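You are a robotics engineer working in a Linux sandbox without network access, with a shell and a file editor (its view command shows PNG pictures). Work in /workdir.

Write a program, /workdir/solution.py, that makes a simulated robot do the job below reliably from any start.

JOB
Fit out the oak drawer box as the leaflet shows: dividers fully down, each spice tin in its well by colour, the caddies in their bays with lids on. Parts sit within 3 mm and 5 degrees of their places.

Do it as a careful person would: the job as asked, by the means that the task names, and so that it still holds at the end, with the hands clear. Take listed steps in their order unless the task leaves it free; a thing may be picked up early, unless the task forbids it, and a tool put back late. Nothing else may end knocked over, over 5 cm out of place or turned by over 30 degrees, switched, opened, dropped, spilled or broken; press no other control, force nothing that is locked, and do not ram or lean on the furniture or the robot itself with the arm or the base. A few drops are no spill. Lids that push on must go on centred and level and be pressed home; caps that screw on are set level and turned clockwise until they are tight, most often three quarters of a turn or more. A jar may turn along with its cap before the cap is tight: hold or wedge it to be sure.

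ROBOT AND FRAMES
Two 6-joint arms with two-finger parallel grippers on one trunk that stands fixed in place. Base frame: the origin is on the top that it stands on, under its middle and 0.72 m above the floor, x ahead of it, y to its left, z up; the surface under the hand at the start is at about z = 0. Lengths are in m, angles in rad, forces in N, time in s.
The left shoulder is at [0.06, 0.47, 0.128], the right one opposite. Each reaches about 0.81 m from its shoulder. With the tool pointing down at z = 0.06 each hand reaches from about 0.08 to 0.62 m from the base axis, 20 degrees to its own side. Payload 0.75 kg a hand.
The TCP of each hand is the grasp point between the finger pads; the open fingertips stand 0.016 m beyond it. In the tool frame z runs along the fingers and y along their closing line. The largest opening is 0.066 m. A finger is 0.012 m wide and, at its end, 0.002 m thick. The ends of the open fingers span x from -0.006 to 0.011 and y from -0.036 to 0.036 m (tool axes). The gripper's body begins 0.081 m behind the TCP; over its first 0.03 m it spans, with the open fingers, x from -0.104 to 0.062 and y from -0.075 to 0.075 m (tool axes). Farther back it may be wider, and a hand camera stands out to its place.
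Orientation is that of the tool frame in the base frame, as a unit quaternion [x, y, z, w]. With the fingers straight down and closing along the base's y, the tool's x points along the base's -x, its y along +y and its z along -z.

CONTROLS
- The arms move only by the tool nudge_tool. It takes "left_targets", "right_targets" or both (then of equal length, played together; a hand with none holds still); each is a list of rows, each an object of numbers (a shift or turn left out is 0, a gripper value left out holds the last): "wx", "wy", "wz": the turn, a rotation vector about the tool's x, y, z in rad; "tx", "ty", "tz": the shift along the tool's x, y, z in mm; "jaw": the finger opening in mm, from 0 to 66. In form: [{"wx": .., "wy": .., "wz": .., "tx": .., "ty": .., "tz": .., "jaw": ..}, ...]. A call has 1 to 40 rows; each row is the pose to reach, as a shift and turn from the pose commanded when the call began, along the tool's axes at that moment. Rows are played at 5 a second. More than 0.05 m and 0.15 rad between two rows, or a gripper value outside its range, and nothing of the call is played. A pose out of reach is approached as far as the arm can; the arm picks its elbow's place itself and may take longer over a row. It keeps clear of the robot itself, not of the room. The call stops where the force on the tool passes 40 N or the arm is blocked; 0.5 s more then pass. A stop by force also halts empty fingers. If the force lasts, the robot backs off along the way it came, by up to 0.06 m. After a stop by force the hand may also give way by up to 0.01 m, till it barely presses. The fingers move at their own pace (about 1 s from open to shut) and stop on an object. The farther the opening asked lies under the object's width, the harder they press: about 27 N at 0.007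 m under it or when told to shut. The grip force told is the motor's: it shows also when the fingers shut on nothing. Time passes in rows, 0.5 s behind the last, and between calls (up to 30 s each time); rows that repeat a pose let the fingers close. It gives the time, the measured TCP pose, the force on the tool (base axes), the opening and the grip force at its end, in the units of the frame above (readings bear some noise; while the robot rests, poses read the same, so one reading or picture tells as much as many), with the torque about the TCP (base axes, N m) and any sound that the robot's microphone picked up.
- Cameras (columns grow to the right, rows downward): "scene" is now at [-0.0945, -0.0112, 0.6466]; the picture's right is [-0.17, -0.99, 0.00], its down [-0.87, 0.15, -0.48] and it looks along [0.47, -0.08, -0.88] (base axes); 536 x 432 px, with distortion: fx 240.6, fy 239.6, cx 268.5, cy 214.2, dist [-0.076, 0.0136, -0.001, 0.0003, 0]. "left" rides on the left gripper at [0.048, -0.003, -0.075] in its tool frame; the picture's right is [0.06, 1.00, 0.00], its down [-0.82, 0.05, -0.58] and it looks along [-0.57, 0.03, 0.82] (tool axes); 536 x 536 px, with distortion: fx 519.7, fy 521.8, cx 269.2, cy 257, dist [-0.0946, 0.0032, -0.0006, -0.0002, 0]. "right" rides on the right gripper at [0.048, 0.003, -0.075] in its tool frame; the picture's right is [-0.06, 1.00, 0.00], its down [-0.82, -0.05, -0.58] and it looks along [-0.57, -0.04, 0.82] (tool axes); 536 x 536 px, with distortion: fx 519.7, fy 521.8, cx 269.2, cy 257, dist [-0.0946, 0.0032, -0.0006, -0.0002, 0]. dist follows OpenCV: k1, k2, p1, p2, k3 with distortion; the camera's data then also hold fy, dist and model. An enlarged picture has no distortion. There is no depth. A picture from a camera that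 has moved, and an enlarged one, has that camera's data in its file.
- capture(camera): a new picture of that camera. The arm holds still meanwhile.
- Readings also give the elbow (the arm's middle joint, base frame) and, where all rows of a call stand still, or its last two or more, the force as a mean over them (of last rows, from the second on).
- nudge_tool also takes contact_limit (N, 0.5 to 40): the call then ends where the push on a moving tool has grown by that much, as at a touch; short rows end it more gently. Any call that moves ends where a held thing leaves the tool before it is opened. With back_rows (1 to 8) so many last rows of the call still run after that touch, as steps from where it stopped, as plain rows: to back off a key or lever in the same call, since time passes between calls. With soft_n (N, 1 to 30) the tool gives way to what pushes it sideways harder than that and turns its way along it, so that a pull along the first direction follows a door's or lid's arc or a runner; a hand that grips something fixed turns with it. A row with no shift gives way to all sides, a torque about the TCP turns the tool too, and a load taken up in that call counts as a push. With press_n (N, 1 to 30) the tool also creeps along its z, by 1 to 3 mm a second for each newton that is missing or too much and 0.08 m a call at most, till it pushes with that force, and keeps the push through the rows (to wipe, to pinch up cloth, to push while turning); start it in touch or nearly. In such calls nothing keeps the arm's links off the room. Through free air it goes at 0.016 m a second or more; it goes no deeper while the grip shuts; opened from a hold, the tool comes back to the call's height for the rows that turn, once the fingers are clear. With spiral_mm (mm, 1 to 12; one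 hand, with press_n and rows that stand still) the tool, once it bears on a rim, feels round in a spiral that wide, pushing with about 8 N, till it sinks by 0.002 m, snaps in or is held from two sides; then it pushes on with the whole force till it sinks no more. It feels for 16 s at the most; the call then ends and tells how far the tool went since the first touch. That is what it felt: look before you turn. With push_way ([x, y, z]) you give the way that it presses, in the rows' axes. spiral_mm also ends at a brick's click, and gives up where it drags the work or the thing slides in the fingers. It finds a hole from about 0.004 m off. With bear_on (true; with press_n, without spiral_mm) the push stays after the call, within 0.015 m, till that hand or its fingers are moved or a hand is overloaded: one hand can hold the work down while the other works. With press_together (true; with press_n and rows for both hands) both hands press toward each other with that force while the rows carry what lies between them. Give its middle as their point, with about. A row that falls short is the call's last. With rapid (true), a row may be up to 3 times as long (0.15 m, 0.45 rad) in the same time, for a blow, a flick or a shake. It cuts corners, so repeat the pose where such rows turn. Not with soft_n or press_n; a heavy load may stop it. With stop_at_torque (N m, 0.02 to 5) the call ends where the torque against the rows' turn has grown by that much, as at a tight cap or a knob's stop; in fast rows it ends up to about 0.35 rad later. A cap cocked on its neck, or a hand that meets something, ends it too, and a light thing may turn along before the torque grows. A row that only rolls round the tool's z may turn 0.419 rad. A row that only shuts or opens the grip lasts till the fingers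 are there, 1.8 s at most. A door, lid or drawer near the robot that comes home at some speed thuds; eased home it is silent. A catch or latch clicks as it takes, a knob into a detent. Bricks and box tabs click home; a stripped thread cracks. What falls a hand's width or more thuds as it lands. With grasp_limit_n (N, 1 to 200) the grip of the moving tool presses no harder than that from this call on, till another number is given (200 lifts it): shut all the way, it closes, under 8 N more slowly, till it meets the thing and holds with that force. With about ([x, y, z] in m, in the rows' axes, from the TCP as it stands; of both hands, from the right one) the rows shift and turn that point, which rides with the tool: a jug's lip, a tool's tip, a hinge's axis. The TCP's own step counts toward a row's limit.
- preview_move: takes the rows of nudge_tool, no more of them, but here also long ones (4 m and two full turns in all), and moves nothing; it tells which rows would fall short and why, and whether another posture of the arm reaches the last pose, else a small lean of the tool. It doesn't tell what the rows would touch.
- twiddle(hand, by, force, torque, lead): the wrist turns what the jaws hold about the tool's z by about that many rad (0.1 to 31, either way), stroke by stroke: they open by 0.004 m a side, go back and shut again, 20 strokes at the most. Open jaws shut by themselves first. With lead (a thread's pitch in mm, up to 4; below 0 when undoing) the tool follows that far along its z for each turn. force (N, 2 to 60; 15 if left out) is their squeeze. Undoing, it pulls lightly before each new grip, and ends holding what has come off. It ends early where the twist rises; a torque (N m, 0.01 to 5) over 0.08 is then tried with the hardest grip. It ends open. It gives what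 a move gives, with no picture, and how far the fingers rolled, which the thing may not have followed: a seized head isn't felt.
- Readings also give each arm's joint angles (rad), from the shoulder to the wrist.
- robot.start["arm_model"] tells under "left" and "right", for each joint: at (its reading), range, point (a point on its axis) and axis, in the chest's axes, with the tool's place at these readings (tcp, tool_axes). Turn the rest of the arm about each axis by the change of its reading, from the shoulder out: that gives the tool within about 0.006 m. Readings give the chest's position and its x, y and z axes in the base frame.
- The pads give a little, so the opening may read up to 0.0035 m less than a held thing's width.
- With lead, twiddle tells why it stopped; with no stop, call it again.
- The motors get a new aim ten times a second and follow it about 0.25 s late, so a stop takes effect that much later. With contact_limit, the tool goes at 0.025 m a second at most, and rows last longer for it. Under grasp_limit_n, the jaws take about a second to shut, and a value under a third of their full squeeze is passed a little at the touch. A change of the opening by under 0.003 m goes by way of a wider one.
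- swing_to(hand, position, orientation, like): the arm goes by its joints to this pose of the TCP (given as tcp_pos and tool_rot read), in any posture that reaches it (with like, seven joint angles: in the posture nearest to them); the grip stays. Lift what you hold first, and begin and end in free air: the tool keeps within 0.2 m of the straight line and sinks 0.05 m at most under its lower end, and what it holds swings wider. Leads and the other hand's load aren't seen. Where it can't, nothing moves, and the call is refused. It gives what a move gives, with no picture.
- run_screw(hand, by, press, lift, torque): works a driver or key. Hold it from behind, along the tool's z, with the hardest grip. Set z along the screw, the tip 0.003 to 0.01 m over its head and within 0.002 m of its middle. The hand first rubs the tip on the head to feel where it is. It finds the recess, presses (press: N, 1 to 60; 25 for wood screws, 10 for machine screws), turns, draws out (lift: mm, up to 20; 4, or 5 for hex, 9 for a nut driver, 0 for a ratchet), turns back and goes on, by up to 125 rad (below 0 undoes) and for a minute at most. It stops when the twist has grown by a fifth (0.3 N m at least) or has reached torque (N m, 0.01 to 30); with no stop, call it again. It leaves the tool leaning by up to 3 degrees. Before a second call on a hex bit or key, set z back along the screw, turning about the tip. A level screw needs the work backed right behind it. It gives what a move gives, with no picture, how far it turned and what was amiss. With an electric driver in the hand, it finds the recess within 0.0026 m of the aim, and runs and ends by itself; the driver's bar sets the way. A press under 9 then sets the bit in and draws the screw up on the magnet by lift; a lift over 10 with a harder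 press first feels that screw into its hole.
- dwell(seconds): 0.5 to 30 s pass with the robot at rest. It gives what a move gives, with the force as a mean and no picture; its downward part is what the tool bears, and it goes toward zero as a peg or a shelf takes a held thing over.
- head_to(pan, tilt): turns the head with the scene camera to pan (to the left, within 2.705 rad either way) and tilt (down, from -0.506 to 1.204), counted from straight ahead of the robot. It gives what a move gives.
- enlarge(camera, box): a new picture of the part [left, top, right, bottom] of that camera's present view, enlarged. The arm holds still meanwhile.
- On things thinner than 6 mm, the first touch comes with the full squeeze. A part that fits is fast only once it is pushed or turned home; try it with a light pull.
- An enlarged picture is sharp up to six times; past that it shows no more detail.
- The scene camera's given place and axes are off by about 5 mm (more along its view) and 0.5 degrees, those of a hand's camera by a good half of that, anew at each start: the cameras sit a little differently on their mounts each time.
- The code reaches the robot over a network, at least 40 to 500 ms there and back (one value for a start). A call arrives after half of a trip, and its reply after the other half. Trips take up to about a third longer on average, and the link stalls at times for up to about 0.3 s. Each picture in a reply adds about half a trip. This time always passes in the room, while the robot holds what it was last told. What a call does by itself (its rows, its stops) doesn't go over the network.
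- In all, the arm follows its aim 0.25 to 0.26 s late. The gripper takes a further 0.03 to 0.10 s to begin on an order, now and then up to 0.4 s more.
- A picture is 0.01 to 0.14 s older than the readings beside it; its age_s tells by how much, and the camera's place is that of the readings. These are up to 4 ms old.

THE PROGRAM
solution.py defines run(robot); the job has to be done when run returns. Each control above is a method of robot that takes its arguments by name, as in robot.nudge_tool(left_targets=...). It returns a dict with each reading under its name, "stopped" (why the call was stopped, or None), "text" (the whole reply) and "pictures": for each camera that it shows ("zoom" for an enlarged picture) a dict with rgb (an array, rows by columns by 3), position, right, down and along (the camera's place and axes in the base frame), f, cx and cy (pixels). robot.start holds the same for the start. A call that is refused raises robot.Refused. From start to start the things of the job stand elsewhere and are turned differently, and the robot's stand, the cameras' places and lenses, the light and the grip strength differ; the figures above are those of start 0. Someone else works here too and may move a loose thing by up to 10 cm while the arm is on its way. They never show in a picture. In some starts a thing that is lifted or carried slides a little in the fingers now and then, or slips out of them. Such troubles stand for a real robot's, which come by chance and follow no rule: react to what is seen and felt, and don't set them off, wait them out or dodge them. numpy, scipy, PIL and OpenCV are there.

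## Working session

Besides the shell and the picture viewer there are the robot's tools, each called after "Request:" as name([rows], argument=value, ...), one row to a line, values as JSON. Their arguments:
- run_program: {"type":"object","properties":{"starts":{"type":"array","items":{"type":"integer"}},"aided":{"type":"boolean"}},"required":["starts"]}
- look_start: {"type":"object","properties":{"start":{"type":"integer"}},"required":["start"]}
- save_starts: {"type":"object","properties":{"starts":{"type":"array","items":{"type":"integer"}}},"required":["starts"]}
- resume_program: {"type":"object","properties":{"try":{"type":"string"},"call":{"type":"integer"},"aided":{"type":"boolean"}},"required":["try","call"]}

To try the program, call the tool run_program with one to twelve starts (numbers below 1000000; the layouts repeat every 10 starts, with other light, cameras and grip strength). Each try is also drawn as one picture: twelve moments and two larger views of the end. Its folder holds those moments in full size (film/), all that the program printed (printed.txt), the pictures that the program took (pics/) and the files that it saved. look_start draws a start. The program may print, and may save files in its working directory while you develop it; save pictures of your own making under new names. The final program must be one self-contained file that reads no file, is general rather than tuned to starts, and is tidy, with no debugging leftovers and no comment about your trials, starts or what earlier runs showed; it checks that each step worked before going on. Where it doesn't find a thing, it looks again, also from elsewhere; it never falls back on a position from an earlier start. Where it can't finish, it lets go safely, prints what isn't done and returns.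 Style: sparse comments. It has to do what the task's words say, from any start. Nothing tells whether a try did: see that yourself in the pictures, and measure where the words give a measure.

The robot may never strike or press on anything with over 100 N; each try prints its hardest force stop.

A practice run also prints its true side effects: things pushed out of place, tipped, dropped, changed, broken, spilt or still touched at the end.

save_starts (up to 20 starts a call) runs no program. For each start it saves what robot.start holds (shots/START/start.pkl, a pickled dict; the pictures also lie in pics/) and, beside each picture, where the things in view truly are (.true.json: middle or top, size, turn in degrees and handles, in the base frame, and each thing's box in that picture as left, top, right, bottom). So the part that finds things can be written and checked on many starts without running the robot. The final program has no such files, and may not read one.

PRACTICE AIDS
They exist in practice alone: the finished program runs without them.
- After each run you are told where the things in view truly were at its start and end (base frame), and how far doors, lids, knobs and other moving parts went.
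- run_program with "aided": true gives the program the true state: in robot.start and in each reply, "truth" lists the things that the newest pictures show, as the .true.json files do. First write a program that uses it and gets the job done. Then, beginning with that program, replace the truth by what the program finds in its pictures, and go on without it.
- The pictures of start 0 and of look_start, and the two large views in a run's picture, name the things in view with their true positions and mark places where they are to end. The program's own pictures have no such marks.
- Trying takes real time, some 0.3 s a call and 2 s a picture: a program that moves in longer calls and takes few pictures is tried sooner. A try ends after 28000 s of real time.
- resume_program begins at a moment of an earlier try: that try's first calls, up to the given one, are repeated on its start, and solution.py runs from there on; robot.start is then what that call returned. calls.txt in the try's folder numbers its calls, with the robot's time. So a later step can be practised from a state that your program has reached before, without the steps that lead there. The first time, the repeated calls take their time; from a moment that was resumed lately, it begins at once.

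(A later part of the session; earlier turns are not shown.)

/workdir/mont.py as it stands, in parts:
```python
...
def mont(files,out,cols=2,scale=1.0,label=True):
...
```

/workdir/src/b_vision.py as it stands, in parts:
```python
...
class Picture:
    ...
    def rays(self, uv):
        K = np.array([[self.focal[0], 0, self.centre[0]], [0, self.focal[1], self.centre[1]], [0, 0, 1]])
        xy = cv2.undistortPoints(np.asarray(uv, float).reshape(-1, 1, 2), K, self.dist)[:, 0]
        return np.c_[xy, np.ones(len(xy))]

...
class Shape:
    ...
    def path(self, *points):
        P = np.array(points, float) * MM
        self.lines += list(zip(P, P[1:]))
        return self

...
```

```bash
cd /workdir && cat dev.py && cat tmp/models0.py && cat tmp/collect.py && cat tmp/surv.py && cat mont.py
```

```text
import pickle, json, time, sys, glob
import numpy as np, cv2
sys.path.insert(0,"/workdir"); from mont import mont
np.set_printoptions(precision=2,suppress=True,linewidth=200)
def draw(pic,items,scale=1,spacing=3):
    im=cv2.resize(pic.rgb,None,fx=scale,fy=scale,interpolation=cv2.INTER_CUBIC)
    solids=[i[1:] for i in items]
    for name,shape,T,g in items:
        if name is None: continue
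        P,uv,t,tag=visible_edges(pic,shape,T,solids,spacing)
        for p in np.rint((uv+.5)*scale-.5).astype(int): im[p[1],p[0]]=(0,255,255)
    return im
def drawfit(f,view,scale=1):
    pic=f.views[view][0]
    im=cv2.resize(pic.rgb,None,fx=scale,fy=scale,interpolation=cv2.INTER_CUBIC)
    uv=f.uv+f.normal*(f.J@(f.u-f.origin))[:,None]
    for p,ok in zip(uv[f.view==view],f.agrees[f.view==view]):
        cv2.circle(im,tuple(np.rint((p+.5)*scale-.5).astype(int).tolist()),1,(0,255,0) if ok else (255,0,255),-1)
    return im
def text(im,s,y=14):
    cv2.putText(im,s,(3,y),0,.5,(0,0,0),3); cv2.putText(im,s,(3,y),0,.5,(255,255,0),1); return im
def point_at(shape,tags,eye):
    k=np.floor(tags).astype(int); t=tags-k; out=np.zeros((len(k),3)); nl=len(shape.lines); nr=len(shape.rings)
    if nl:
        L=np.array(shape.lines); m=k<nl; out[m]=L[k[m],0]+t[m,None]*(L[k[m],1]-L[k[m],0])
    for i,(r,y,z) in enumerate(shape.rings):
        m=k==nl+i; out[m]=np.c_[r*np.cos(2*np.pi*t[m]),y+r*np.sin(2*np.pi*t[m]),z+0*t[m]]
    for i,(r,z0,z1) in enumerate(shape.rods):
        sp=math.acos(min(1,r/math.hypot(*eye[:2])))
        for j,a in enumerate(math.atan2(eye[1],eye[0])+np.array([-sp,sp])):
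            m=k==nl+nr+2*i+j; out[m]=np.c_[r*math.cos(a)+0*t[m],r*math.sin(a)+0*t[m],z0+t[m]*(z1-z0)]
    return out
def adjust(fits,SH,build,D,free,widths,prior=3.):
    """SH: dict name->shape used by layouts; build(D)->dict"""
    D0=dict(D)
    for width in widths:
        SH.update(build(D)); alt=[build({**D,k:D[k]+.01}) for k in free]
        A=np.eye(len(free))/prior**2; b=np.array([D0[k]-D[k] for k in free])/prior**2; keep=[]; tot=[]
        for f in fits:
            if not f.linearise(f.u,6,int(4*width+4)): continue
            miss,plain,close=[x[0] for x in f.match(f.u[None],width)]
            w=plain*close**2/width**2; G=np.zeros((len(w),len(free))); st=f.at(f.u)
            for v,(pic,lay) in enumerate(f.views):
                for name,shape,T,_ in lay(st):
                    m=(f.view==v)&(f.names==name)
                    key=[k for k in alt[0] if SH[k] is shape]
                    if name is None or not m.any() or not key: continue
                    eye=inv(T)[:3,3]; u0=pic.project(apply(T,point_at(shape,f.tags[m],eye)))
                    for j,a in enumerate(alt): G[m,j]=((pic.project(apply(T,point_at(a[key[0]],f.tags[m],eye)))-u0)*f.normal[m]).sum(1)/.01
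            H=f.J.T@(w[:,None]*f.J)+np.eye(f.size); C=f.J.T@(w[:,None]*G); g=f.J.T@(w*miss)-f.u
            A+=G.T@(w[:,None]*G)-C.T@np.linalg.solve(H,C); b+=G.T@(w*miss)-C.T@np.linalg.solve(H,g); keep.append((f,H,C,g)); tot.append(np.mean((abs(miss)<1)&(plain>.1)))
        d=np.linalg.solve(A,b)
        for k,x in zip(free,d): D[k]+=x
        for f,H,C,g in keep: f.u=f.u+np.linalg.solve(H,g-C@d)
    SH.update(build(D))
    print('agree',np.mean(tot).round(3),' '.join(f'{k}={D[k]:.2f}({s:.2f})' for k,s in zip(free,np.sqrt(np.diag(np.linalg.inv(A))))))
def tool(read,h): return pose(read[h+'_tcp_pos'],from_quat(read[h+'_tool_rot']))
D=dict(xl=-128,xr=128,xlo=-142,xro=138,yb=118,ybo=-132,yfo=132,top=60,floor=8,gx0=-150,gx1=146,gy=148,gtop=74,g1=-66,g2=0,g3=66,gw=4.6,gm=6,gd=4,gside=24,gch=4)
def box_shape(D):
    d=type('d',(),D); s=Shape()
    z=(0,d.top)
    s.block((d.xlo,d.xro),(d.ybo,d.yfo),(0,d.floor))
    s.block((d.xlo,d.xl-d.gd),(d.ybo,d.yfo),z).block((d.xr,d.xro),(d.ybo,d.yfo),z)
    s.block((d.xlo,d.xro),(d.ybo,-d.yb-d.gd),z).block((d.xlo,d.xro),(d.yb+d.gd,d.yfo),z)
    s.block((d.gx0,d.gx1),(d.yfo,d.gy),(0,d.gtop),True)
    s.path((d.xlo,d.yfo,0),(d.xlo,d.ybo,0),(d.xro,d.ybo,0),(d.xro,d.yfo,0))
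    s.frame((d.xlo,d.xro),(d.ybo,d.yfo),d.top).posts((d.xlo,d.xro),(d.ybo,d.yfo),z)
    s.posts((d.xl,d.xr),(-d.yb,d.yb),(d.floor,d.top))
    for h in (d.floor,d.top): s.path((d.xr,-d.yb,h),(d.xr,d.yb,h))
    def liner(at,a,b,gs):
        cuts=[a]+gs+[b]
        for i,(p,q) in enumerate(zip(cuts,cuts[1:])):
            f,l=i>0,i<len(gs)
            A,B=at(p+f*d.gw,0,0),at(q-l*d.gw,d.gd+1,d.top)
            s.block(*zip(A,B))
            s.path(at(p+f*d.gm,0,d.top),at(q-l*d.gm,0,d.top)).path(at(p+f*d.gw,0,d.floor),at(q-l*d.gw,0,d.floor))
        for g in gs:
            for k in(-1,1):
                for dep in (0,d.gd): s.path(at(g+k*d.gw,dep,d.floor),at(g+k*d.gw,dep,d.top-d.gch))
            s.path(at(g-d.gm,0,d.top),at(g-d.gm,d.gd,d.top),at(g+d.gm,d.gd,d.top),at(g+d.gm,0,d.top))
    for k in(-1,1): liner(lambda a,dep,h:(a,k*(d.yb+dep),h),d.xl,d.xr,[d.g1,d.g2,d.g3])
    liner(lambda a,dep,h:(d.xl-dep,a,h),-d.yb,d.yb,[d.gside])
    return s
FD=dict(tz=16,tx0=-6,tx1=6,ty=0,tt=1,bx0=-22,bx1=28,by=1,bt=17,bxo0=-22,bxo1=28)
def finger_shapes(D):
    d=type('d',(),D); out={}
    for k,n in ((-1,'f-'),(1,'f+')):
        s=Shape()
        tip=[(d.tx0,k*d.ty,d.tz),(d.tx1,k*d.ty,d.tz),(d.tx1,k*d.tt,d.tz),(d.tx0,k*d.tt,d.tz)]
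        base=[(d.bx0,k*d.by,-35),(d.bx1,k*d.by,-35),(d.bxo1,k*d.bt,-35),(d.bxo0,k*d.bt,-35)]
        s.wedge(tip+base).path(*tip[:2])
        for a,b in zip(tip,base): s.path(a,b)
        s.wedge(base+[(x,k*y,-60) for x in(-26,26) for y in (d.by+1,20)]+[(32,k*y,-46) for y in (d.by+1,20)])
        out[n]=s
    return out
FD.update(tz=16.2,tx0=-1.5,tx1=8.5,bx0=-20,bxo0=-20,by=5.1,bt=25.3,bxo1=18.3,bx1=18.3,ty=0,tt=1.5)
D.update(xr=134,xro=148,gx0=-145,gx1=151)
D.update(xl=-129,xr=129,xlo=-141.5,xro=141.5,gx0=-148,gx1=148,ybo=-130.5,yfo=130.5,top=62,floor=8,g1=-66.5,g3=66.5,gw=4.4,gm=5.6,gside=23.3)
D.update(xl=-129,xr=129,xlo=-141,xro=141,gx0=-148,gx1=148,ybo=-130,yfo=130,top=62,floor=8,g1=-66.5,g3=66.5,gw=4.3,gm=5.6,gside=23.5)
PD=dict(dl=121.5,dg=23.5,dgw=4.3,dgx=-1,tl0=-98.5,tl1=98.5,ts=33.25,tw=4.3,tm=5.6,tz=20,cl=121.5,cg=23.5,cw=4.3,cz=20,th=4,
        rw=28,rl=117,rh=22,rr=21,rp=46,tr=20,tH=60,kx=28,ky=44,kz=54,kt=4,lx=28,ly=44,lz0=5,lz1=10,kr=7,kh=26,
        sy0=62,sy1=82,sx0=-78,sx1=78,sz=16)
def parts(D):
    d=type('d',(),D); o={}; t=d.th
    s=o['dark']=Shape().block((d.dgx,t),(-d.dl,d.dl),(0,40)).block((-t,t),(-d.dl,d.dg-d.dgw),(0,40)).block((-t,t),(d.dg+d.dgw,d.dl),(0,40))
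    for z in(0,40): s.path(*[(x,y,z) for x,y in [(-t,-d.dl),(-t,d.dg-d.dgw),(d.dgx,d.dg-d.dgw),(d.dgx,d.dg+d.dgw),(-t,d.dg+d.dgw),(-t,d.dl),(t,d.dl),(t,-d.dl),(-t,-d.dl)]])
    s.posts((-t,t),(-d.dl,d.dl),(0,40)).posts((-t,),(d.dg-d.dgw,d.dg+d.dgw),(0,40))
    def plate(s,out):
        for x in(-t,t): s.path(*[(x,y,z) for y,z in out+out[:1]])
        for y,z in out:
            if z in(0,40): s.path((-t,y,z),(t,y,z))
        return s
    s=Shape().block((-t,t),(d.tl0,d.tl1),(0,d.tz))
    for a,b in((d.tl0,-d.ts-d.tw),(-d.ts+d.tw,d.ts-d.tw),(d.ts+d.tw,d.tl1)): s.block((-t,t),(a,b),(0,40))
    notch=lambda c:[(c-d.tm,40),(c-d.tw,37),(c-d.tw,d.tz),(c+d.tw,d.tz),(c+d.tw,37),(c+d.tm,40)]
    o['twin']=plate(s,[(d.tl0,0),(d.tl0,40)]+notch(-d.ts)+notch(d.ts)+[(d.tl1,40),(d.tl1,0)])
    s=Shape().block((-t,t),(-d.cl,d.cl),(d.cz,40)).block((-t,t),(-d.cl,d.cg-d.cw),(0,40)).block((-t,t),(d.cl,d.cg+d.cw),(0,40))
    o['cross']=plate(s,[(-d.cl,0),(-d.cl,40),(d.cl,40),(d.cl,0),(d.cg+d.cw,0),(d.cg+d.cw,d.cz),(d.cg-d.cw,d.cz),(d.cg-d.cw,0)])
    s=o['rack']=Shape().block((-d.rw,d.rw),(-d.rl,d.rl),(0,d.rh),True)
    for k in range(-2,3): s.hole(k*d.rp,d.rr).ring(d.rr,d.rh,k*d.rp).ring(d.rr,0,k*d.rp)
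    o['tin']=Shape().rod(d.tr,(0,d.tH)).ring(d.tr,0).ring(d.tr,d.tH)
    s=o['caddy']=Shape().block((-d.kx,d.kx),(-d.ky,d.ky),(0,d.kz),True).frame((-d.kx+d.kt,d.kx-d.kt),(-d.ky+d.kt,d.ky-d.kt),d.kz)
    o['lid']=Shape().block((-d.lx,d.lx),(-d.ly,d.ly),(d.lz0,d.lz1),True).rod(d.kr,(d.lz1,d.kh-1)).ring(d.kr-.5,d.kh-.3)
    s=o['stand']=Shape()
    for k in(-1,1): s.block((d.sx0,d.sx1),(k*d.sy0,k*d.sy1),(0,d.sz),True)
    return o
def kind(n): return {'oak drawer box':'box','dark grooved divider':'dark','twin slot divider':'twin','cross divider':'cross','dark spice rack':'rack','oak caddy':'caddy','caddy lid':'lid'}.get(n,'tin')
def tpose(t):
    k=kind(t['name']); T=shift(*t['centre'][:2],t['foot_top_z'][0])@rz(t['yaw']*DEG)
    return T@shift(0,-.0245) if k=='box' else T@rz(-math.pi/2) if k=='twin' else T
PD.update(sy0=78,sy1=98,kt=5,rr=20.6,lz0=6,sx0=-80,sx1=80)
import pickle
SG={'left':np.array([-1,1,1,-1,1,-1]),'right':np.ones(6)}
DOWN=ry(math.pi)
def run(robot):
    LOG=[]; rng=np.random.default_rng(1)
    truth={}
    for t in robot.start['truth']: truth.setdefault(t['name'],[]).append(t)
    cmd={}; last=[robot.start]
    def rec(kind,r,**k):
        LOG.append(dict(kind=kind,cmd={h:c.copy() for h,c in cmd.items()},read={a:b for a,b in last[0].items() if a not in('pictures','text','truth')},pics=r['pictures'],**k))
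    def play(h,Ts,jaw=66):
        rows=[]
        for T in Ts:
            D=inv(cmd[h])@T; w=rotvec(D[:3,:3]); t=D[:3,3]*1000
            rows.append(dict(wx=w[0],wy=w[1],wz=w[2],tx=t[0],ty=t[1],tz=t[2],jaw=jaw))
        r=robot.nudge_tool(**{h+'_targets':[{k:float(v) for k,v in x.items()} for x in rows]}); cmd[h]=Ts[-1]; last[0]=r
        if r['stopped']: print('STOP',r['text'])
        rec('move',r,hand=h,n=len(Ts)); return r
    def go(h,T):
        a,b=inverse(h,cmd[h]),inverse(h,T); n=2
        while True:
            Ts=[forward(h,a+(b-a)*s) for s in np.linspace(0,1,n+1)]
            d=np.array([apart(x,y) for x,y in zip(Ts,Ts[1:])]).max(0)
            if d[0]<0.04 and d[1]<0.14: break
            n+=1
        play(h,Ts[1:]+[T])
    def cap(c):
        r=robot.capture(camera=c); rec('pic',r,cam=c); return r['pictures'][c]
    park={'left':shift(.25,.56,.25)@DOWN,'right':shift(.2,-.56,.25)@DOWN}
    for h in park:
        last[0]=robot.swing_to(hand=h,position=list(park[h][:3,3]),orientation=to_quat(park[h])); cmd[h]=park[h]
    robot.head_to(pan=-0.1,tilt=1.0)
    p=cap('scene')
    def enl(P,half):
        d=np.array(P)-p['position']; z=d@p['along']; x=d@p['right']/z; y=d@p['down']/z
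        r2=x*x+y*y; k=1+p['dist'][0]*r2+p['dist'][1]*r2*r2
        u,v=p['cx']+p['f']*x*k, p['cy']+p['fy']*y*k; h=half/z*p['f']
        b=[float(u-h),float(v-h*.8),float(u+h),float(v+h*.8)]
        r=robot.enlarge(camera='scene',box=b); rec('pic',r,cam='scene',box=b)
    b=truth['oak drawer box'][0]; B=shift(*b['centre'])@rz(b['yaw']*DEG)
    enl(b['centre'],.23)
    for sx in(-1,1):
        for sy in(-1,1): enl(apply(B,[.075*sx,.075*sy-.01,0]),.125)
    c=np.array(truth['twin slot divider'][0]['centre'])
    enl(c+[.06,.02,0],.11); enl(c+[-.06,.02,0],.11)
    enl(truth['dark spice rack'][0]['centre'],.13)
    for t in truth['oak caddy'][:2]+truth['caddy lid'][:1]: enl(t['centre'],.1)
    for h in park:
        for j in (66,40,14,0): play(h,[cmd[h]]*5,j); cap(h)
        play(h,[cmd[h]]*4,66)
        n=0
        aims=[b]*12+(truth['twin slot divider']*6+truth['oak caddy'][:1]*3 if h=='left' else truth['dark spice rack']*5+truth['caddy lid'][:1]*3)
        for t in aims:
            for k in range(20000):
                R=rz(rng.uniform(-2.2,2.2)+(-.6 if h=='left' else .6))@DOWN@ry(rng.uniform(-.3,.7))@rx(rng.uniform(-.3,.3))
                al=R[:3,:3]@[-.57,0,.82]
                d=rng.uniform(.25,.42) if t is b else rng.uniform(.17,.3)
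                T=pose(np.array(t['centre'])+np.r_[rng.uniform(-.07,.07,2)*(t is b),0]-al*d-R[:3,:3]@[.048,0,-.075])@R
                q=inverse(h,T)
                if q is None or (q<Q_LOW+.1).any() or (q>Q_HIGH-.1).any() or abs(q[3])>1.2 or q[4]<.4: continue
                if T[2,3]<.13 or T[0,3]>.47 or T[0,3]<.17 or T[1,3]<-.6: continue
                a=inverse(h,cmd[h])
                if abs(a[5]-q[5])>2.5: continue
                if min(forward(h,a+(q-a)*s)[2,3] for s in np.linspace(0,1,9))<.125: continue
                go(h,T); cap(h)
                if n%4==0: enl(apply(T,[0,0,-.05]),.13)
                n+=1
                break
        go(h,park[h])
    pickle.dump((LOG,truth),open('log.pkl','wb'))
import pickle
DOWN=ry(math.pi)
def run(robot):
    out={}
    for h,y in (('left',.52),('right',-.52)):
        robot.swing_to(hand=h,position=[.2,y,.28],orientation=[0,1,0,0])
    robot.head_to(pan=-0.08,tilt=1.02)
    r=robot.capture(camera='scene'); out['scene']=r['pictures']['scene']; p=Picture(out['scene']); tr=list(r['truth'])
    def enl(name,xs,ys,zs):
        uv=p.project(apply(inv(p.cam),[(x,y,z) for x in xs for y in ys for z in zs]))
        lo=np.maximum(uv.min(0),0); hi=np.minimum(uv.max(0),[p.width,p.height])
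        r=robot.enlarge(camera='scene',box=[float(x) for x in np.r_[lo,hi]]); out[name]=r['pictures']['zoom']; tr.extend(r['truth'])
    enl('l',(-.03,.66),(.14,.68),(0,.07)); enl('m',(0.03,.66),(-.33,.36),(0,.07)); enl('r',(-.03,.62),(-.78,-.18),(0,.07))
    y=[t for t in tr if t['name']=='twin slot divider'][0]['centre']
    enl('leaf',(y[0]+.15,y[0]+.35),(y[1]-.8,y[1]-.38),(0,.2))
    out['truth']=list({(t['name'],tuple(t['centre'])):t for t in tr}.values())
    pickle.dump(out,open('log.pkl','wb'))
import sys
from PIL import Image, ImageDraw
def mont(files,out,cols=2,scale=1.0,label=True):
    ims=[Image.open(f).convert('RGB') if isinstance(f,str) else Image.fromarray(f) for f in files]
    w=int(max(i.width for i in ims)*scale); h=int(max(i.height for i in ims)*scale)
    rows=(len(ims)+cols-1)//cols
    W=Image.new('RGB',(w*cols,h*rows))
    for k,im in enumerate(ims):
        im=im.resize((int(im.width*scale),int(im.height*scale)),Image.LANCZOS)
        if label and isinstance(files[k],str): ImageDraw.Draw(im).text((3,3),files[k].split('/')[-1],fill=(255,255,0))
        W.paste(im,((k%cols)*w,(k//cols)*h))
    W.save(out)
if __name__=='__main__':
    mont(sys.argv[4:],sys.argv[1],int(sys.argv[2]),float(sys.argv[3]))
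```

```bash
cd /workdir && cat tmp/t8.py && ls runs/007_start20 runs/007_start20/pics && python mont.py tmp/a.png 2 1.0 runs/007_start20/pics/*.png
```

```text
for f in ('src/a_geom.py','src/b_vision.py','dev.py','tmp/models0.py'): exec(open('/workdir/'+f).read())
KIN=pickle.load(open('tmp/kin.pkl','rb'))
def skew(v): return np.array([[0,-v[2],v[1]],[v[2],0,-v[0]],[-v[1],v[0],0]])
def grav(h,q):
    def U(q):
        a,b,c,d,e=links(h,q); return 9.81*(0.79*(a@shift(z=.21))[2,3]+0.32*(b@shift(z=.1))[2,3]+.41*(b@shift(z=.25))[2,3]+.115*(d@shift(z=.046))[2,3]+.6*(d@shift(z=.11))[2,3])
    return np.array([(U(q+1e-4*e)-U(q))/1e-4 for e in np.eye(6)])
def feats(h,H0,cmd,which):
    q=inverse(h,H0); J=jacobian(h,q); R=H0[:3,:3]; F=[]
    if 'j' in which: F.append(J*.02)
    if 'g' in which: F.append((J*grav(h,q))[:,1:5]*[.004,.006,.02,.02])
    if 't' in which: F.append(np.kron(np.eye(2),R)*[.003,.003,.003,.02,.02,.02])
    if 'b' in which: F.append(np.block([[np.eye(3)*.003,-skew(H0[:3,3]-SHOULDER[h])*.01],[np.zeros((3,3)),np.eye(3)*.01]]))
    if 'k' in which: F.append(J*(q-[0,.2,1.3,0,1.5,0])*.01)
    if 's' in which: F+= [J*np.sin(q)*.01,J*np.cos(q)*.01]
    if 'S' in which: F+= [J*np.sin(2*q)*.005,J*np.cos(2*q)*.005]
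    if 'l' in which: F.append(J*np.sign(inverse(h,cmd)-q)*.003)
    return np.concatenate(F,1)
U=np.r_[[1000]*3,[1/DEG]*3]
for which in ('j','jg','jt','jb','jtb','jtbg','jtbk','jtbs','jtbl','jtbgsl','jtbgsSl'):
    out=[];xs=[]
    for run in ('005_start16','005_start5'):
        for h in('left','right'):
            K=[k for k in KIN if k[0]==run and k[1]==h]
            A=[feats(h,k[2],k[7],which) for k in K]; y=[gap(k[3],k[2]) for k in K]
            Wt=[np.linalg.inv(np.linalg.cholesky(k[4]*4+np.diag([.001**2]*3+[.003**2]*3))) for k in K]
            def fit(idx):
                a=np.concatenate([Wt[i]@A[i] for i in idx]); b=np.concatenate([Wt[i]@y[i] for i in idx]); return np.linalg.solve(a.T@a+np.eye(a.shape[1]),a.T@b)
            e=np.array([y[i]-A[i]@fit([j for j in range(len(K)) if j!=i]) for i in range(len(K))])*U
            out+=[np.median(np.linalg.norm(e[:,:3],axis=1)),np.median(np.linalg.norm(e[:,3:],axis=1))]; xs.append(fit(range(len(K))))
    print(which,np.array(out))
    if which in('jtbg','jtbl'): print(np.array(xs).round(1))
print('friction')
for run in ('005_start16','005_start5'):
    LOG,truth=pickle.load(open(f'runs/{run}/log.pkl','rb'))
    for h in('left','right'):
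        L=[l for l in LOG if l['kind']=='move' and l['hand']==h][4:]
        qc=np.array([inverse(h,l['cmd'][h]) for l in L]); q=np.array([inverse(h,tool(l['read'],h)) for l in L]); g=np.array([grav(h,x) for x in q])
        e=(qc-q)[1:]*1000; d=np.diff(q,axis=0); s=''
        for j in range(6):
            m=abs(d[:,j])>.03; A=np.c_[np.sign(d[m,j]),g[1:][m,j]]; x=np.linalg.lstsq(A,e[m,j],rcond=1e-4)[0]; s+=f' | {x[0]:.1f} g{x[1]:.1f} r{np.std(e[m,j]-A@x):.1f}'
        print(run,h,s)
runs/007_start20:
calls.txt
film
film.png
log.pkl
pics
printed.txt
solution.py

runs/007_start20/pics:
000_left.json
000_left.png
000_right.json
000_right.png
000_scene.json
000_scene.png
004_scene.json
004_scene.png
005_zoom.json
005_zoom.png
006_zoom.json
006_zoom.png
007_zoom.json
007_zoom.png
008_zoom.json
008_zoom.png
```

View /workdir/start0/pics/000_scene.png

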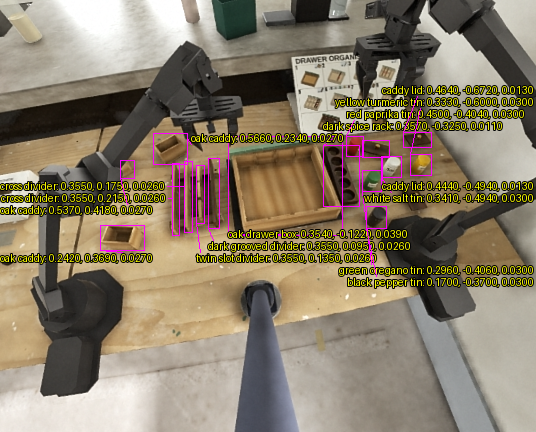

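```bash
cd /workdir && python mont.py tmp/a.png 3 1.0 runs/007_start20/pics/00{5,6,7}_zoom.png runs/007_start24/pics/00{5,6,7}_zoom.png runs/007_start25/pics/00{5,6,7}_zoom.png && python - <<'E'
import pickle,numpy as np
for s in range(20,30):
    L=pickle.load(open(f'/workdir/runs/007_start{s}/log.pkl','rb'))
    sh={'oak drawer box':'BOX','dark grooved divider':'dark','dark spice rack':'rack','oak caddy':'cad','caddy lid':'lid'}
    o=[]
    for t in sorted(L['truth'],key=lambda t:sh.get(t['name'],'z')):
        if 'twin' in t['name'] or 'cross' in t['name']: continue
        n=sh.get(t['name'],t['name'][:3])
        o.append(f"{n}({t['centre'][0]*100:.0f},{t['centre'][1]*100:.0f}"+(f",{t['yaw']:.0f}°)" if t['name'] in sh else ')'))
    print(s,' '.join(o))
E
```

```text
Traceback (most recent call last):
  File "/workdir/mont.py", line 14, in <module>
    mont(sys.argv[4:],sys.argv[1],int(sys.argv[2]),float(sys.argv[3]))
    ~~~~^^^^^^^^^^^^^^^^^^^^^^^^^^^^^^^^^^^^^^^^^^^^^^^^^^^^^^^^^^^^^^
  File "/workdir/mont.py", line 4, in mont
    ims=[Image.open(f).convert('RGB') if isinstance(f,str) else Image.fromarray(f) for f in files]
         ~~~~~~~~~~^^^
FileNotFoundError: [Errno 2] No such file or directory: 'runs/007_start25/pics/005_zoom.png'
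```

View /workdir/tmp/a.png

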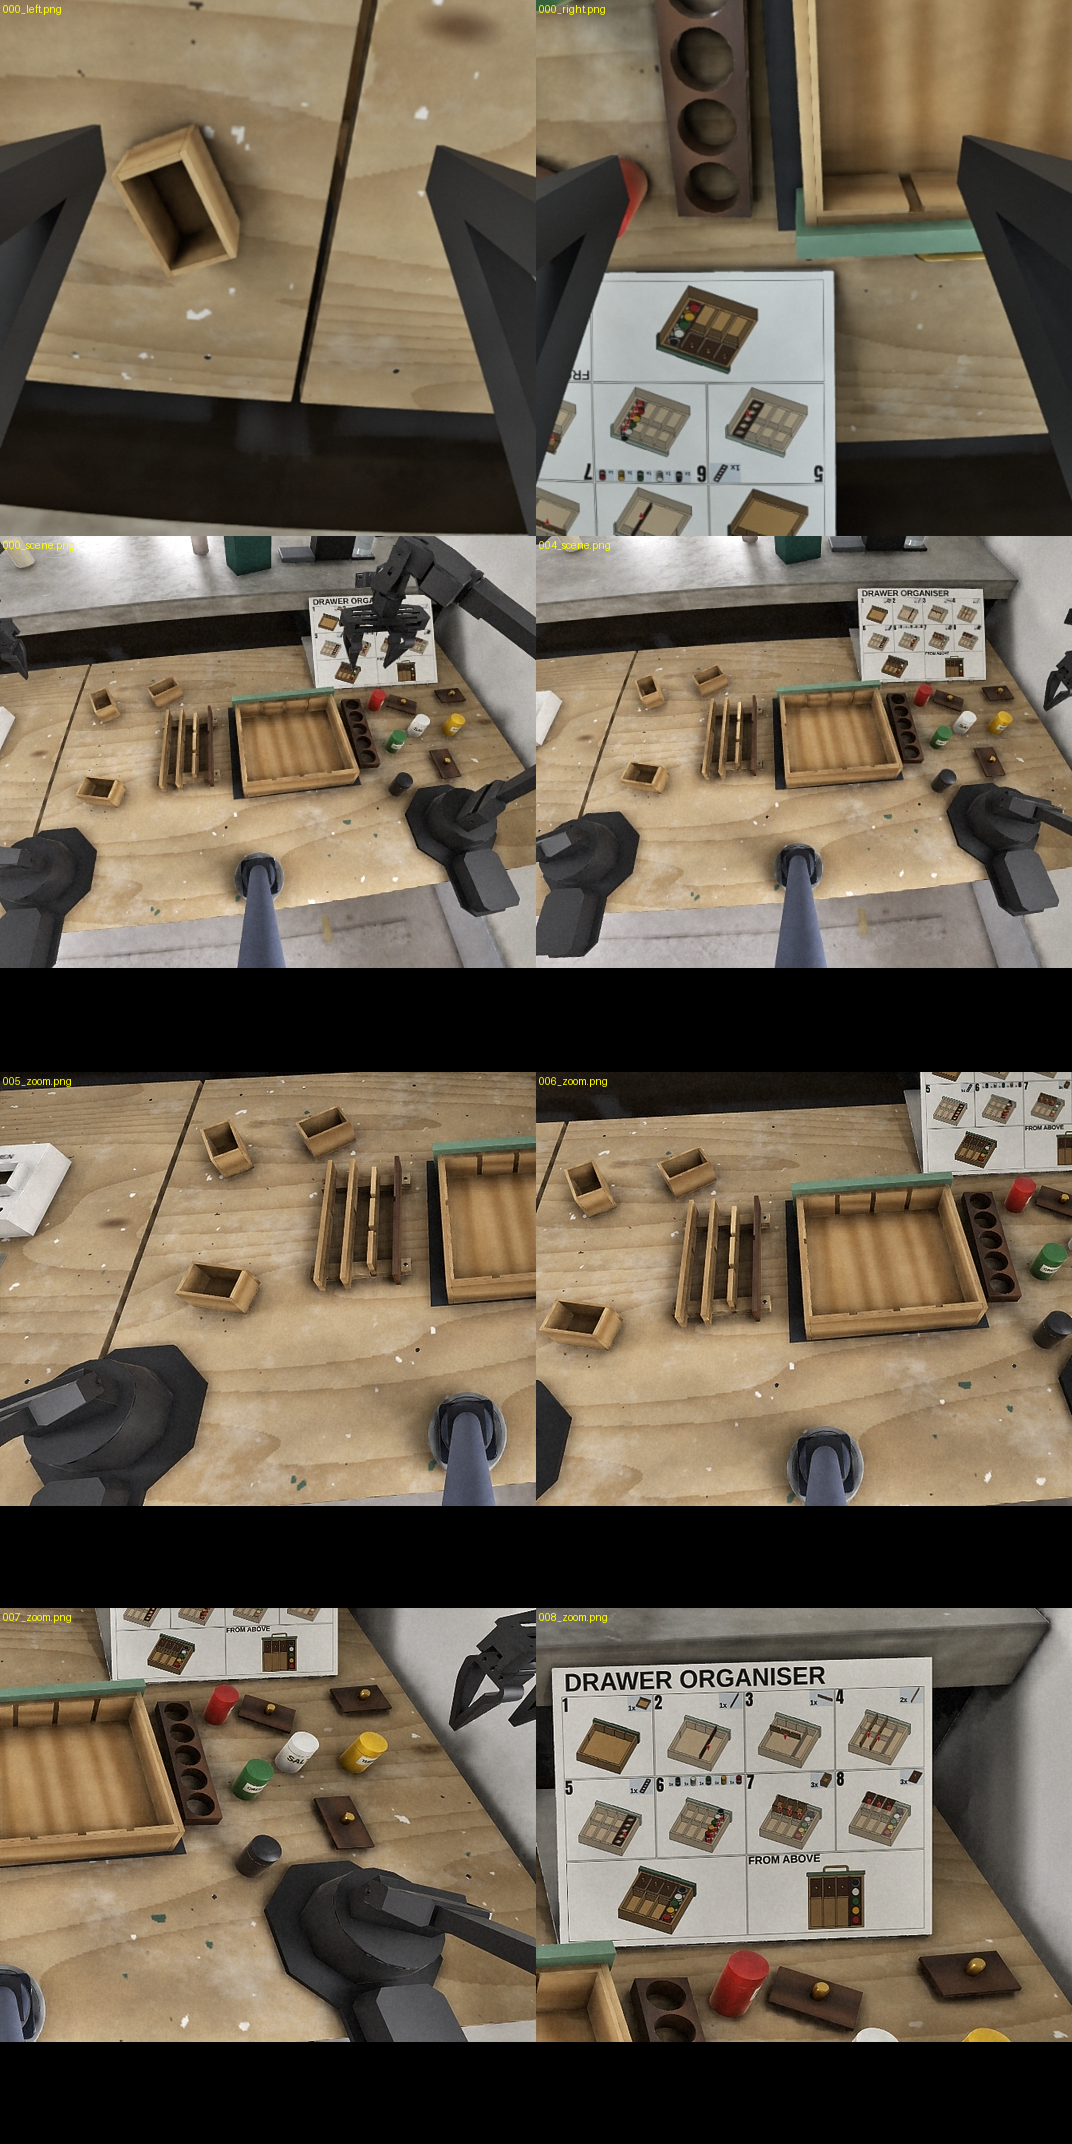

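```bash
cd /workdir && python - <<'E'
import pickle,numpy as np
for s in range(20,30):
    L=pickle.load(open(f'/workdir/runs/007_start{s}/log.pkl','rb'))
    sh={'oak drawer box':'BOX','dark grooved divider':'dark','dark spice rack':'rack','oak caddy':'cad','caddy lid':'lid'}
    o=[]
    for t in sorted(L['truth'],key=lambda t:sh.get(t['name'],'z')):
        if 'twin' in t['name'] or 'cross' in t['name']: continue
        n=sh.get(t['name'],t['name'][:3])
        o.append(f"{n}({t['centre'][0]*100:.0f},{t['centre'][1]*100:.0f}"+(f",{t['yaw']:.0f})" if t['name'] in sh else ')'))
    print(s,' '.join(o))
import sys; sys.path.insert(0,'.')
from mont import mont
mont([pickle.load(open(f'/workdir/runs/007_start{s}/log.pkl','rb'))['scene']['rgb'][20:340] for s in range(21,30)],'tmp/a.png',3,1.0)
E
```

```text
20 BOX(35,-12,-89) cad(24,37,-13) cad(56,24,29) cad(54,42,115) dark(36,10,-90) lid(44,-49,-30) lid(46,-67,-179) rack(36,-32,-93) red(45,-40) yel(33,-60) gre(30,-41) whi(34,-49) bla(17,-37)
21 BOX(27,-12,-96) cad(38,45,-74) cad(44,34,125) cad(26,41,14) dark(36,10,-90) lid(44,-51,-92) lid(38,-61,-108) rack(31,-35,-89) red(49,-40) yel(24,-50) gre(41,-44) whi(33,-50) bla(27,-44)
22 BOX(31,-1,-87) cad(36,41,-59) cad(57,26,166) cad(47,43,-167) dark(36,20,-90) lid(42,-44,-94) lid(35,-56,-54) rack(32,-23,-86) red(46,-33) yel(20,-40) gre(32,-32) whi(31,-42) bla(14,-25)
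23 BOX(34,-3,-92) cad(35,39,137) cad(24,51,178) cad(39,53,-166) dark(36,20,-90) lid(47,-48,168) lid(48,-58,87) rack(34,-23,-90) red(48,-39) yel(23,-41) gre(41,-34) whi(38,-44) bla(31,-34)
24 BOX(31,-13,-1) cad(56,29,-136) cad(41,32,55) cad(20,38,146) dark(36,10,-90) lid(45,-49,-86) lid(44,-62,-91) rack(36,-34,-90) red(39,-42) yel(12,-36) gre(23,-44) whi(30,-56) bla(19,-38)
25 BOX(30,-10,-170) cad(53,43,40) cad(49,31,-68) cad(22,34,70) dark(36,10,-90) lid(42,-51,-82) lid(46,-63,165) rack(35,-34,-93) red(47,-42) yel(27,-55) gre(37,-42) whi(30,-46) bla(10,-35)
26 BOX(26,-12,-90) cad(6,25,-118) cad(44,32,-66) cad(27,29,119) dark(26,10,-90) lid(30,-44,-59) lid(37,-61,-158) rack(18,-32,-94) red(37,-34) yel(19,-52) gre(21,-42) whi(27,-56) bla(2,-32)
27 BOX(34,-10,-92) cad(29,28,-103) cad(54,35,19) cad(31,44,31) dark(36,10,-90) lid(47,-48,-74) lid(32,-63,-168) rack(30,-31,-88) red(46,-35) yel(22,-52) gre(39,-39) whi(36,-48) bla(29,-49)
28 BOX(35,-12,174) cad(8,30,6) cad(60,25,44) cad(46,32,5) dark(36,10,-90) lid(42,-55,158) lid(45,-67,155) rack(35,-35,-88) red(44,-42) yel(16,-36) gre(37,-46) whi(33,-56) bla(25,-48)
29 BOX(28,-1,-77) cad(48,55,1) cad(56,-2,-46) cad(25,52,177) dark(36,20,-90) lid(47,-42,-89) lid(34,-55,-137) rack(23,-24,-87) red(43,-32) yel(22,-33) gre(36,-36) whi(26,-40) bla(28,-33)
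```

View /workdir/tmp/a.png

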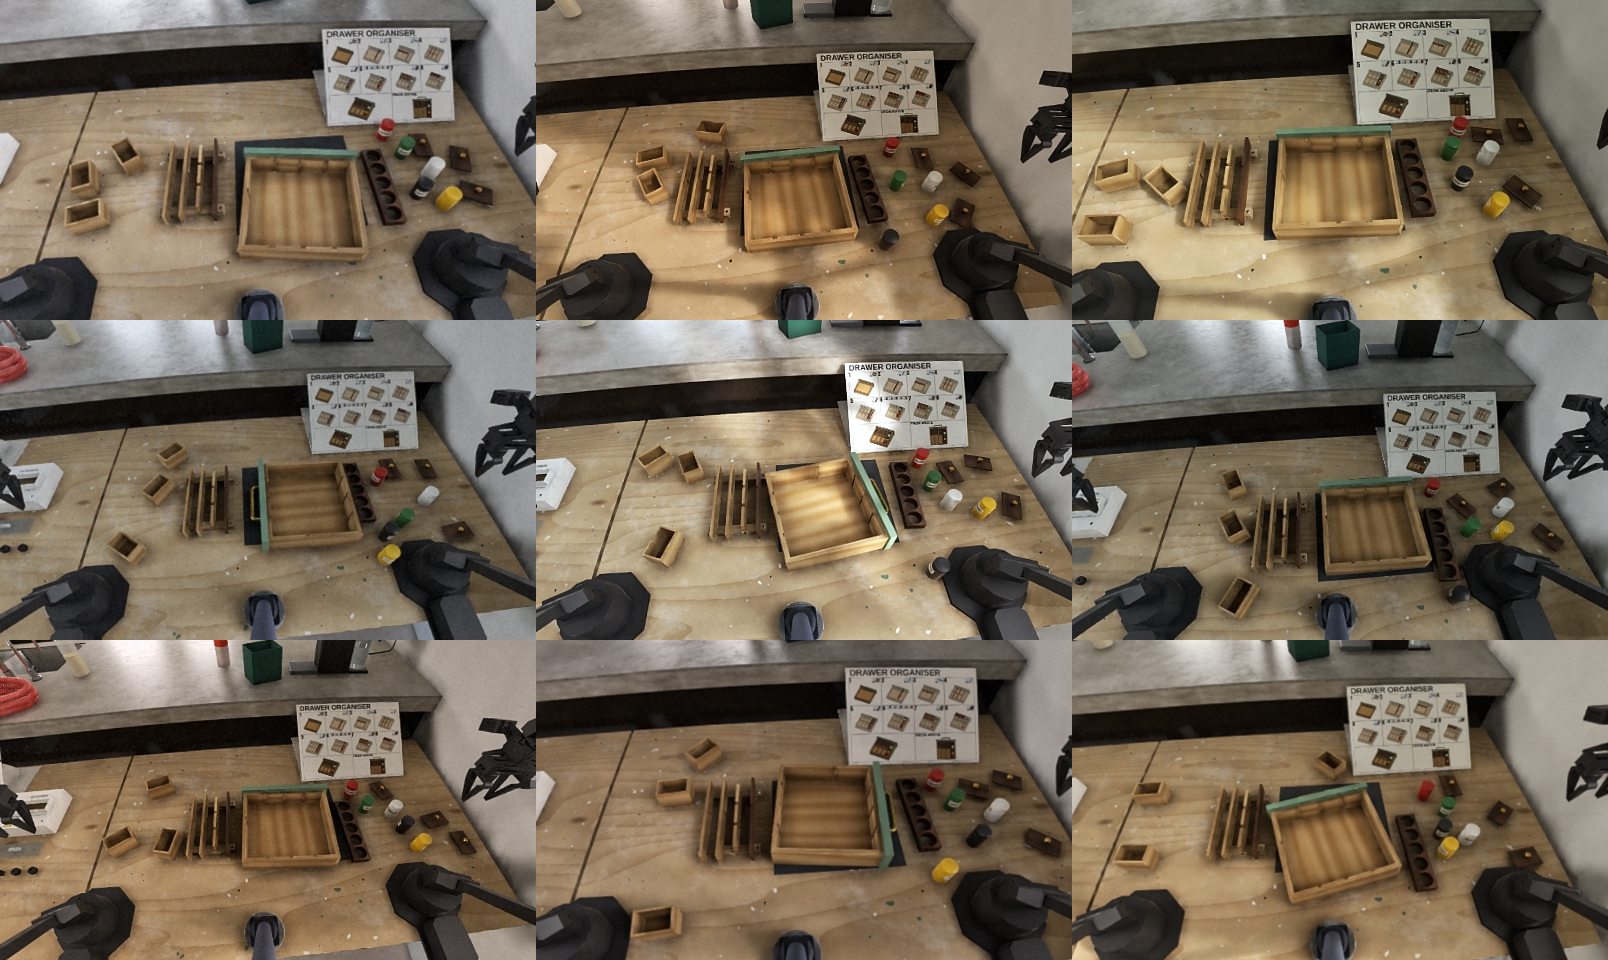

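```bash
cd /workdir && cat > tmp/t11.py <<'E'
for f in ('src/a_geom.py','src/b_vision.py','dev.py','tmp/models0.py'): exec(open('/workdir/'+f).read())
ims=[]
for run in ('005_start16','005_start5'):
    LOG,truth=pickle.load(open(f'runs/{run}/log.pkl','rb'))
    k0=[i for i,l in enumerate(LOG) if l['kind']=='move'][0]
    for l in LOG[k0:]:
        if l['kind']=='pic' and l['cam']=='scene': ims.append(l['pics']['zoom']['rgb'])
print(len(ims))
mont([np.clip(255*(i/255.)**.6,0,255).astype(np.uint8) for i in ims[:12]],'tmp/a.png',4,.8)
E
python tmp/t11.py
```

```text
22
```

View /workdir/tmp/a.png

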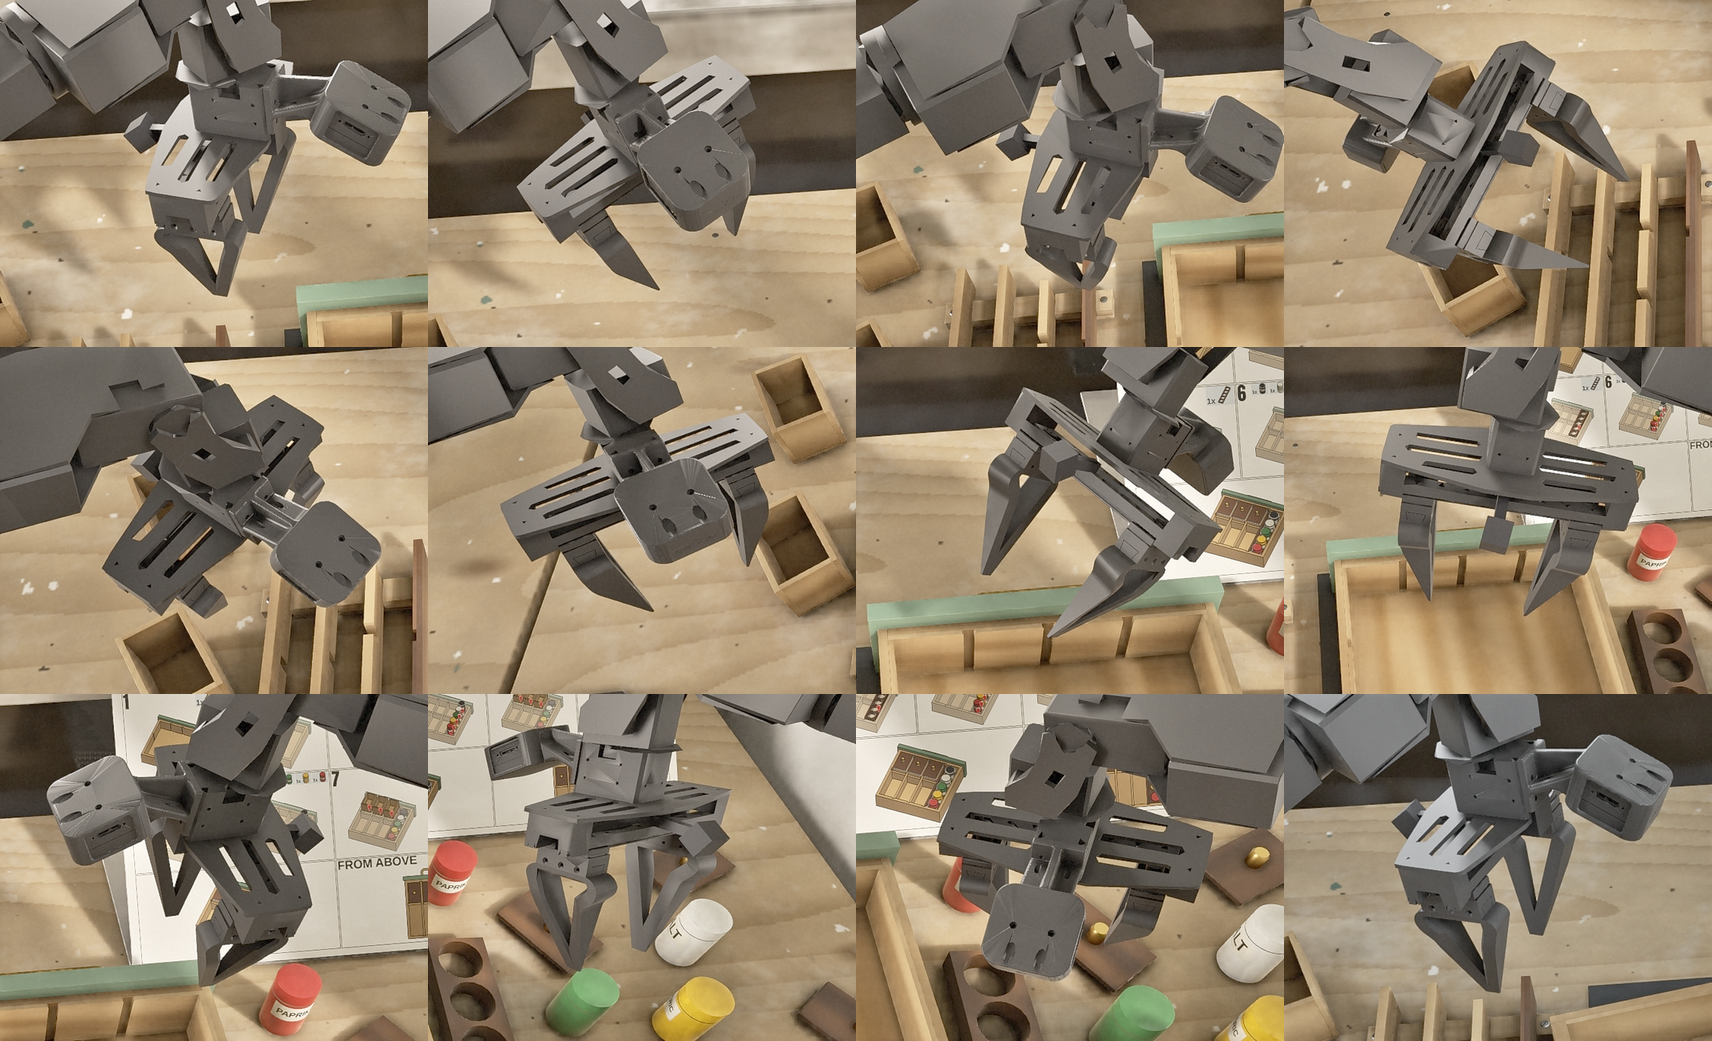

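```bash
cd /workdir && cat > tmp/t12.py <<'E'
for f in ('src/a_geom.py','src/b_vision.py','dev.py'): exec(open('/workdir/'+f).read())
np.set_printoptions(precision=3)
L=pickle.load(open('runs/007_start20/log.pkl','rb')); p=Picture(L['leaf'])
r=p.rays([(29,337),(395,326),(16,59),(395,49)])@p.cam[:3,:3].T; o=p.cam[:3,3]
B=[o+x*(0.003-o[2])/x[2] for x in r[:2]]; w=np.linalg.norm(B[0]-B[1]); print(B,w)
for z in (.1,.14,.16,.18,.2):
    T=[o+x*(z-o[2])/x[2] for x in r[2:]]; print(z,T,np.linalg.norm(T[0]-T[1]))
p=Picture(L['r']); r=p.rays([(345,15),(535,290)])@p.cam[:3,:3].T; print('table edge',[o+x*(-o[2])/x[2] for x in r])
p=Picture(L['l']); r=p.rays([(30,163),(70,95),(200,8),(207,312),(165,273)])@p.cam[:3,:3].T; print('left things',[o+x*(-o[2])/x[2] for x in r])
for s in range(20,30): print(pickle.load(open(f'runs/007_start{s}/log.pkl','rb'))['scene']['position'],end=' ')
E
python tmp/t12.py; ls runs/007_start20/film
```

```text
[array([ 0.554, -0.249,  0.003]), array([ 0.537, -0.668,  0.003])] 0.4193510385619577
0.1 [array([ 0.949, -0.291,  0.1  ]), array([ 0.933, -0.788,  0.1  ])] 0.49650330416029664
0.14 [array([ 0.873, -0.271,  0.14 ]), array([ 0.858, -0.731,  0.14 ])] 0.4604267697980591
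0.16 [array([ 0.835, -0.26 ,  0.16 ]), array([ 0.821, -0.702,  0.16 ])] 0.44238850261694007
0.18 [array([ 0.798, -0.25 ,  0.18 ]), array([ 0.784, -0.674,  0.18 ])] 0.4243502354358212
0.2 [array([ 0.76 , -0.239,  0.2  ]), array([ 0.747, -0.646,  0.2  ])] 0.4063119682547024
table edge [array([ 0.682, -0.752,  0.   ]), array([ 0.091, -0.759,  0.   ])]
left things [array([0.389, 0.742, 0.   ]), array([0.546, 0.735, 0.   ]), array([0.789, 0.547, 0.   ]), array([0.102, 0.371, 0.   ]), array([0.167, 0.448, 0.   ])]
[-0.09  -0.006  0.65 ] [-0.09  -0.006  0.65 ] [-0.09  -0.005  0.65 ] [-0.09  -0.006  0.65 ] [-0.09  -0.006  0.65 ] [-0.09  -0.006  0.65 ] [-0.09  -0.006  0.65 ] [-0.09  -0.006  0.651] [-0.09  -0.005  0.65 ] [-0.09  -0.006  0.65 ] 00_0s.png
01_0s.png
02_0s.png
03_4s.png
04_4s.png
05_4s.png
06_4s.png
07_4s.png
08_4s.png
09_5s.png
10_5s.png
11_5s.png
```

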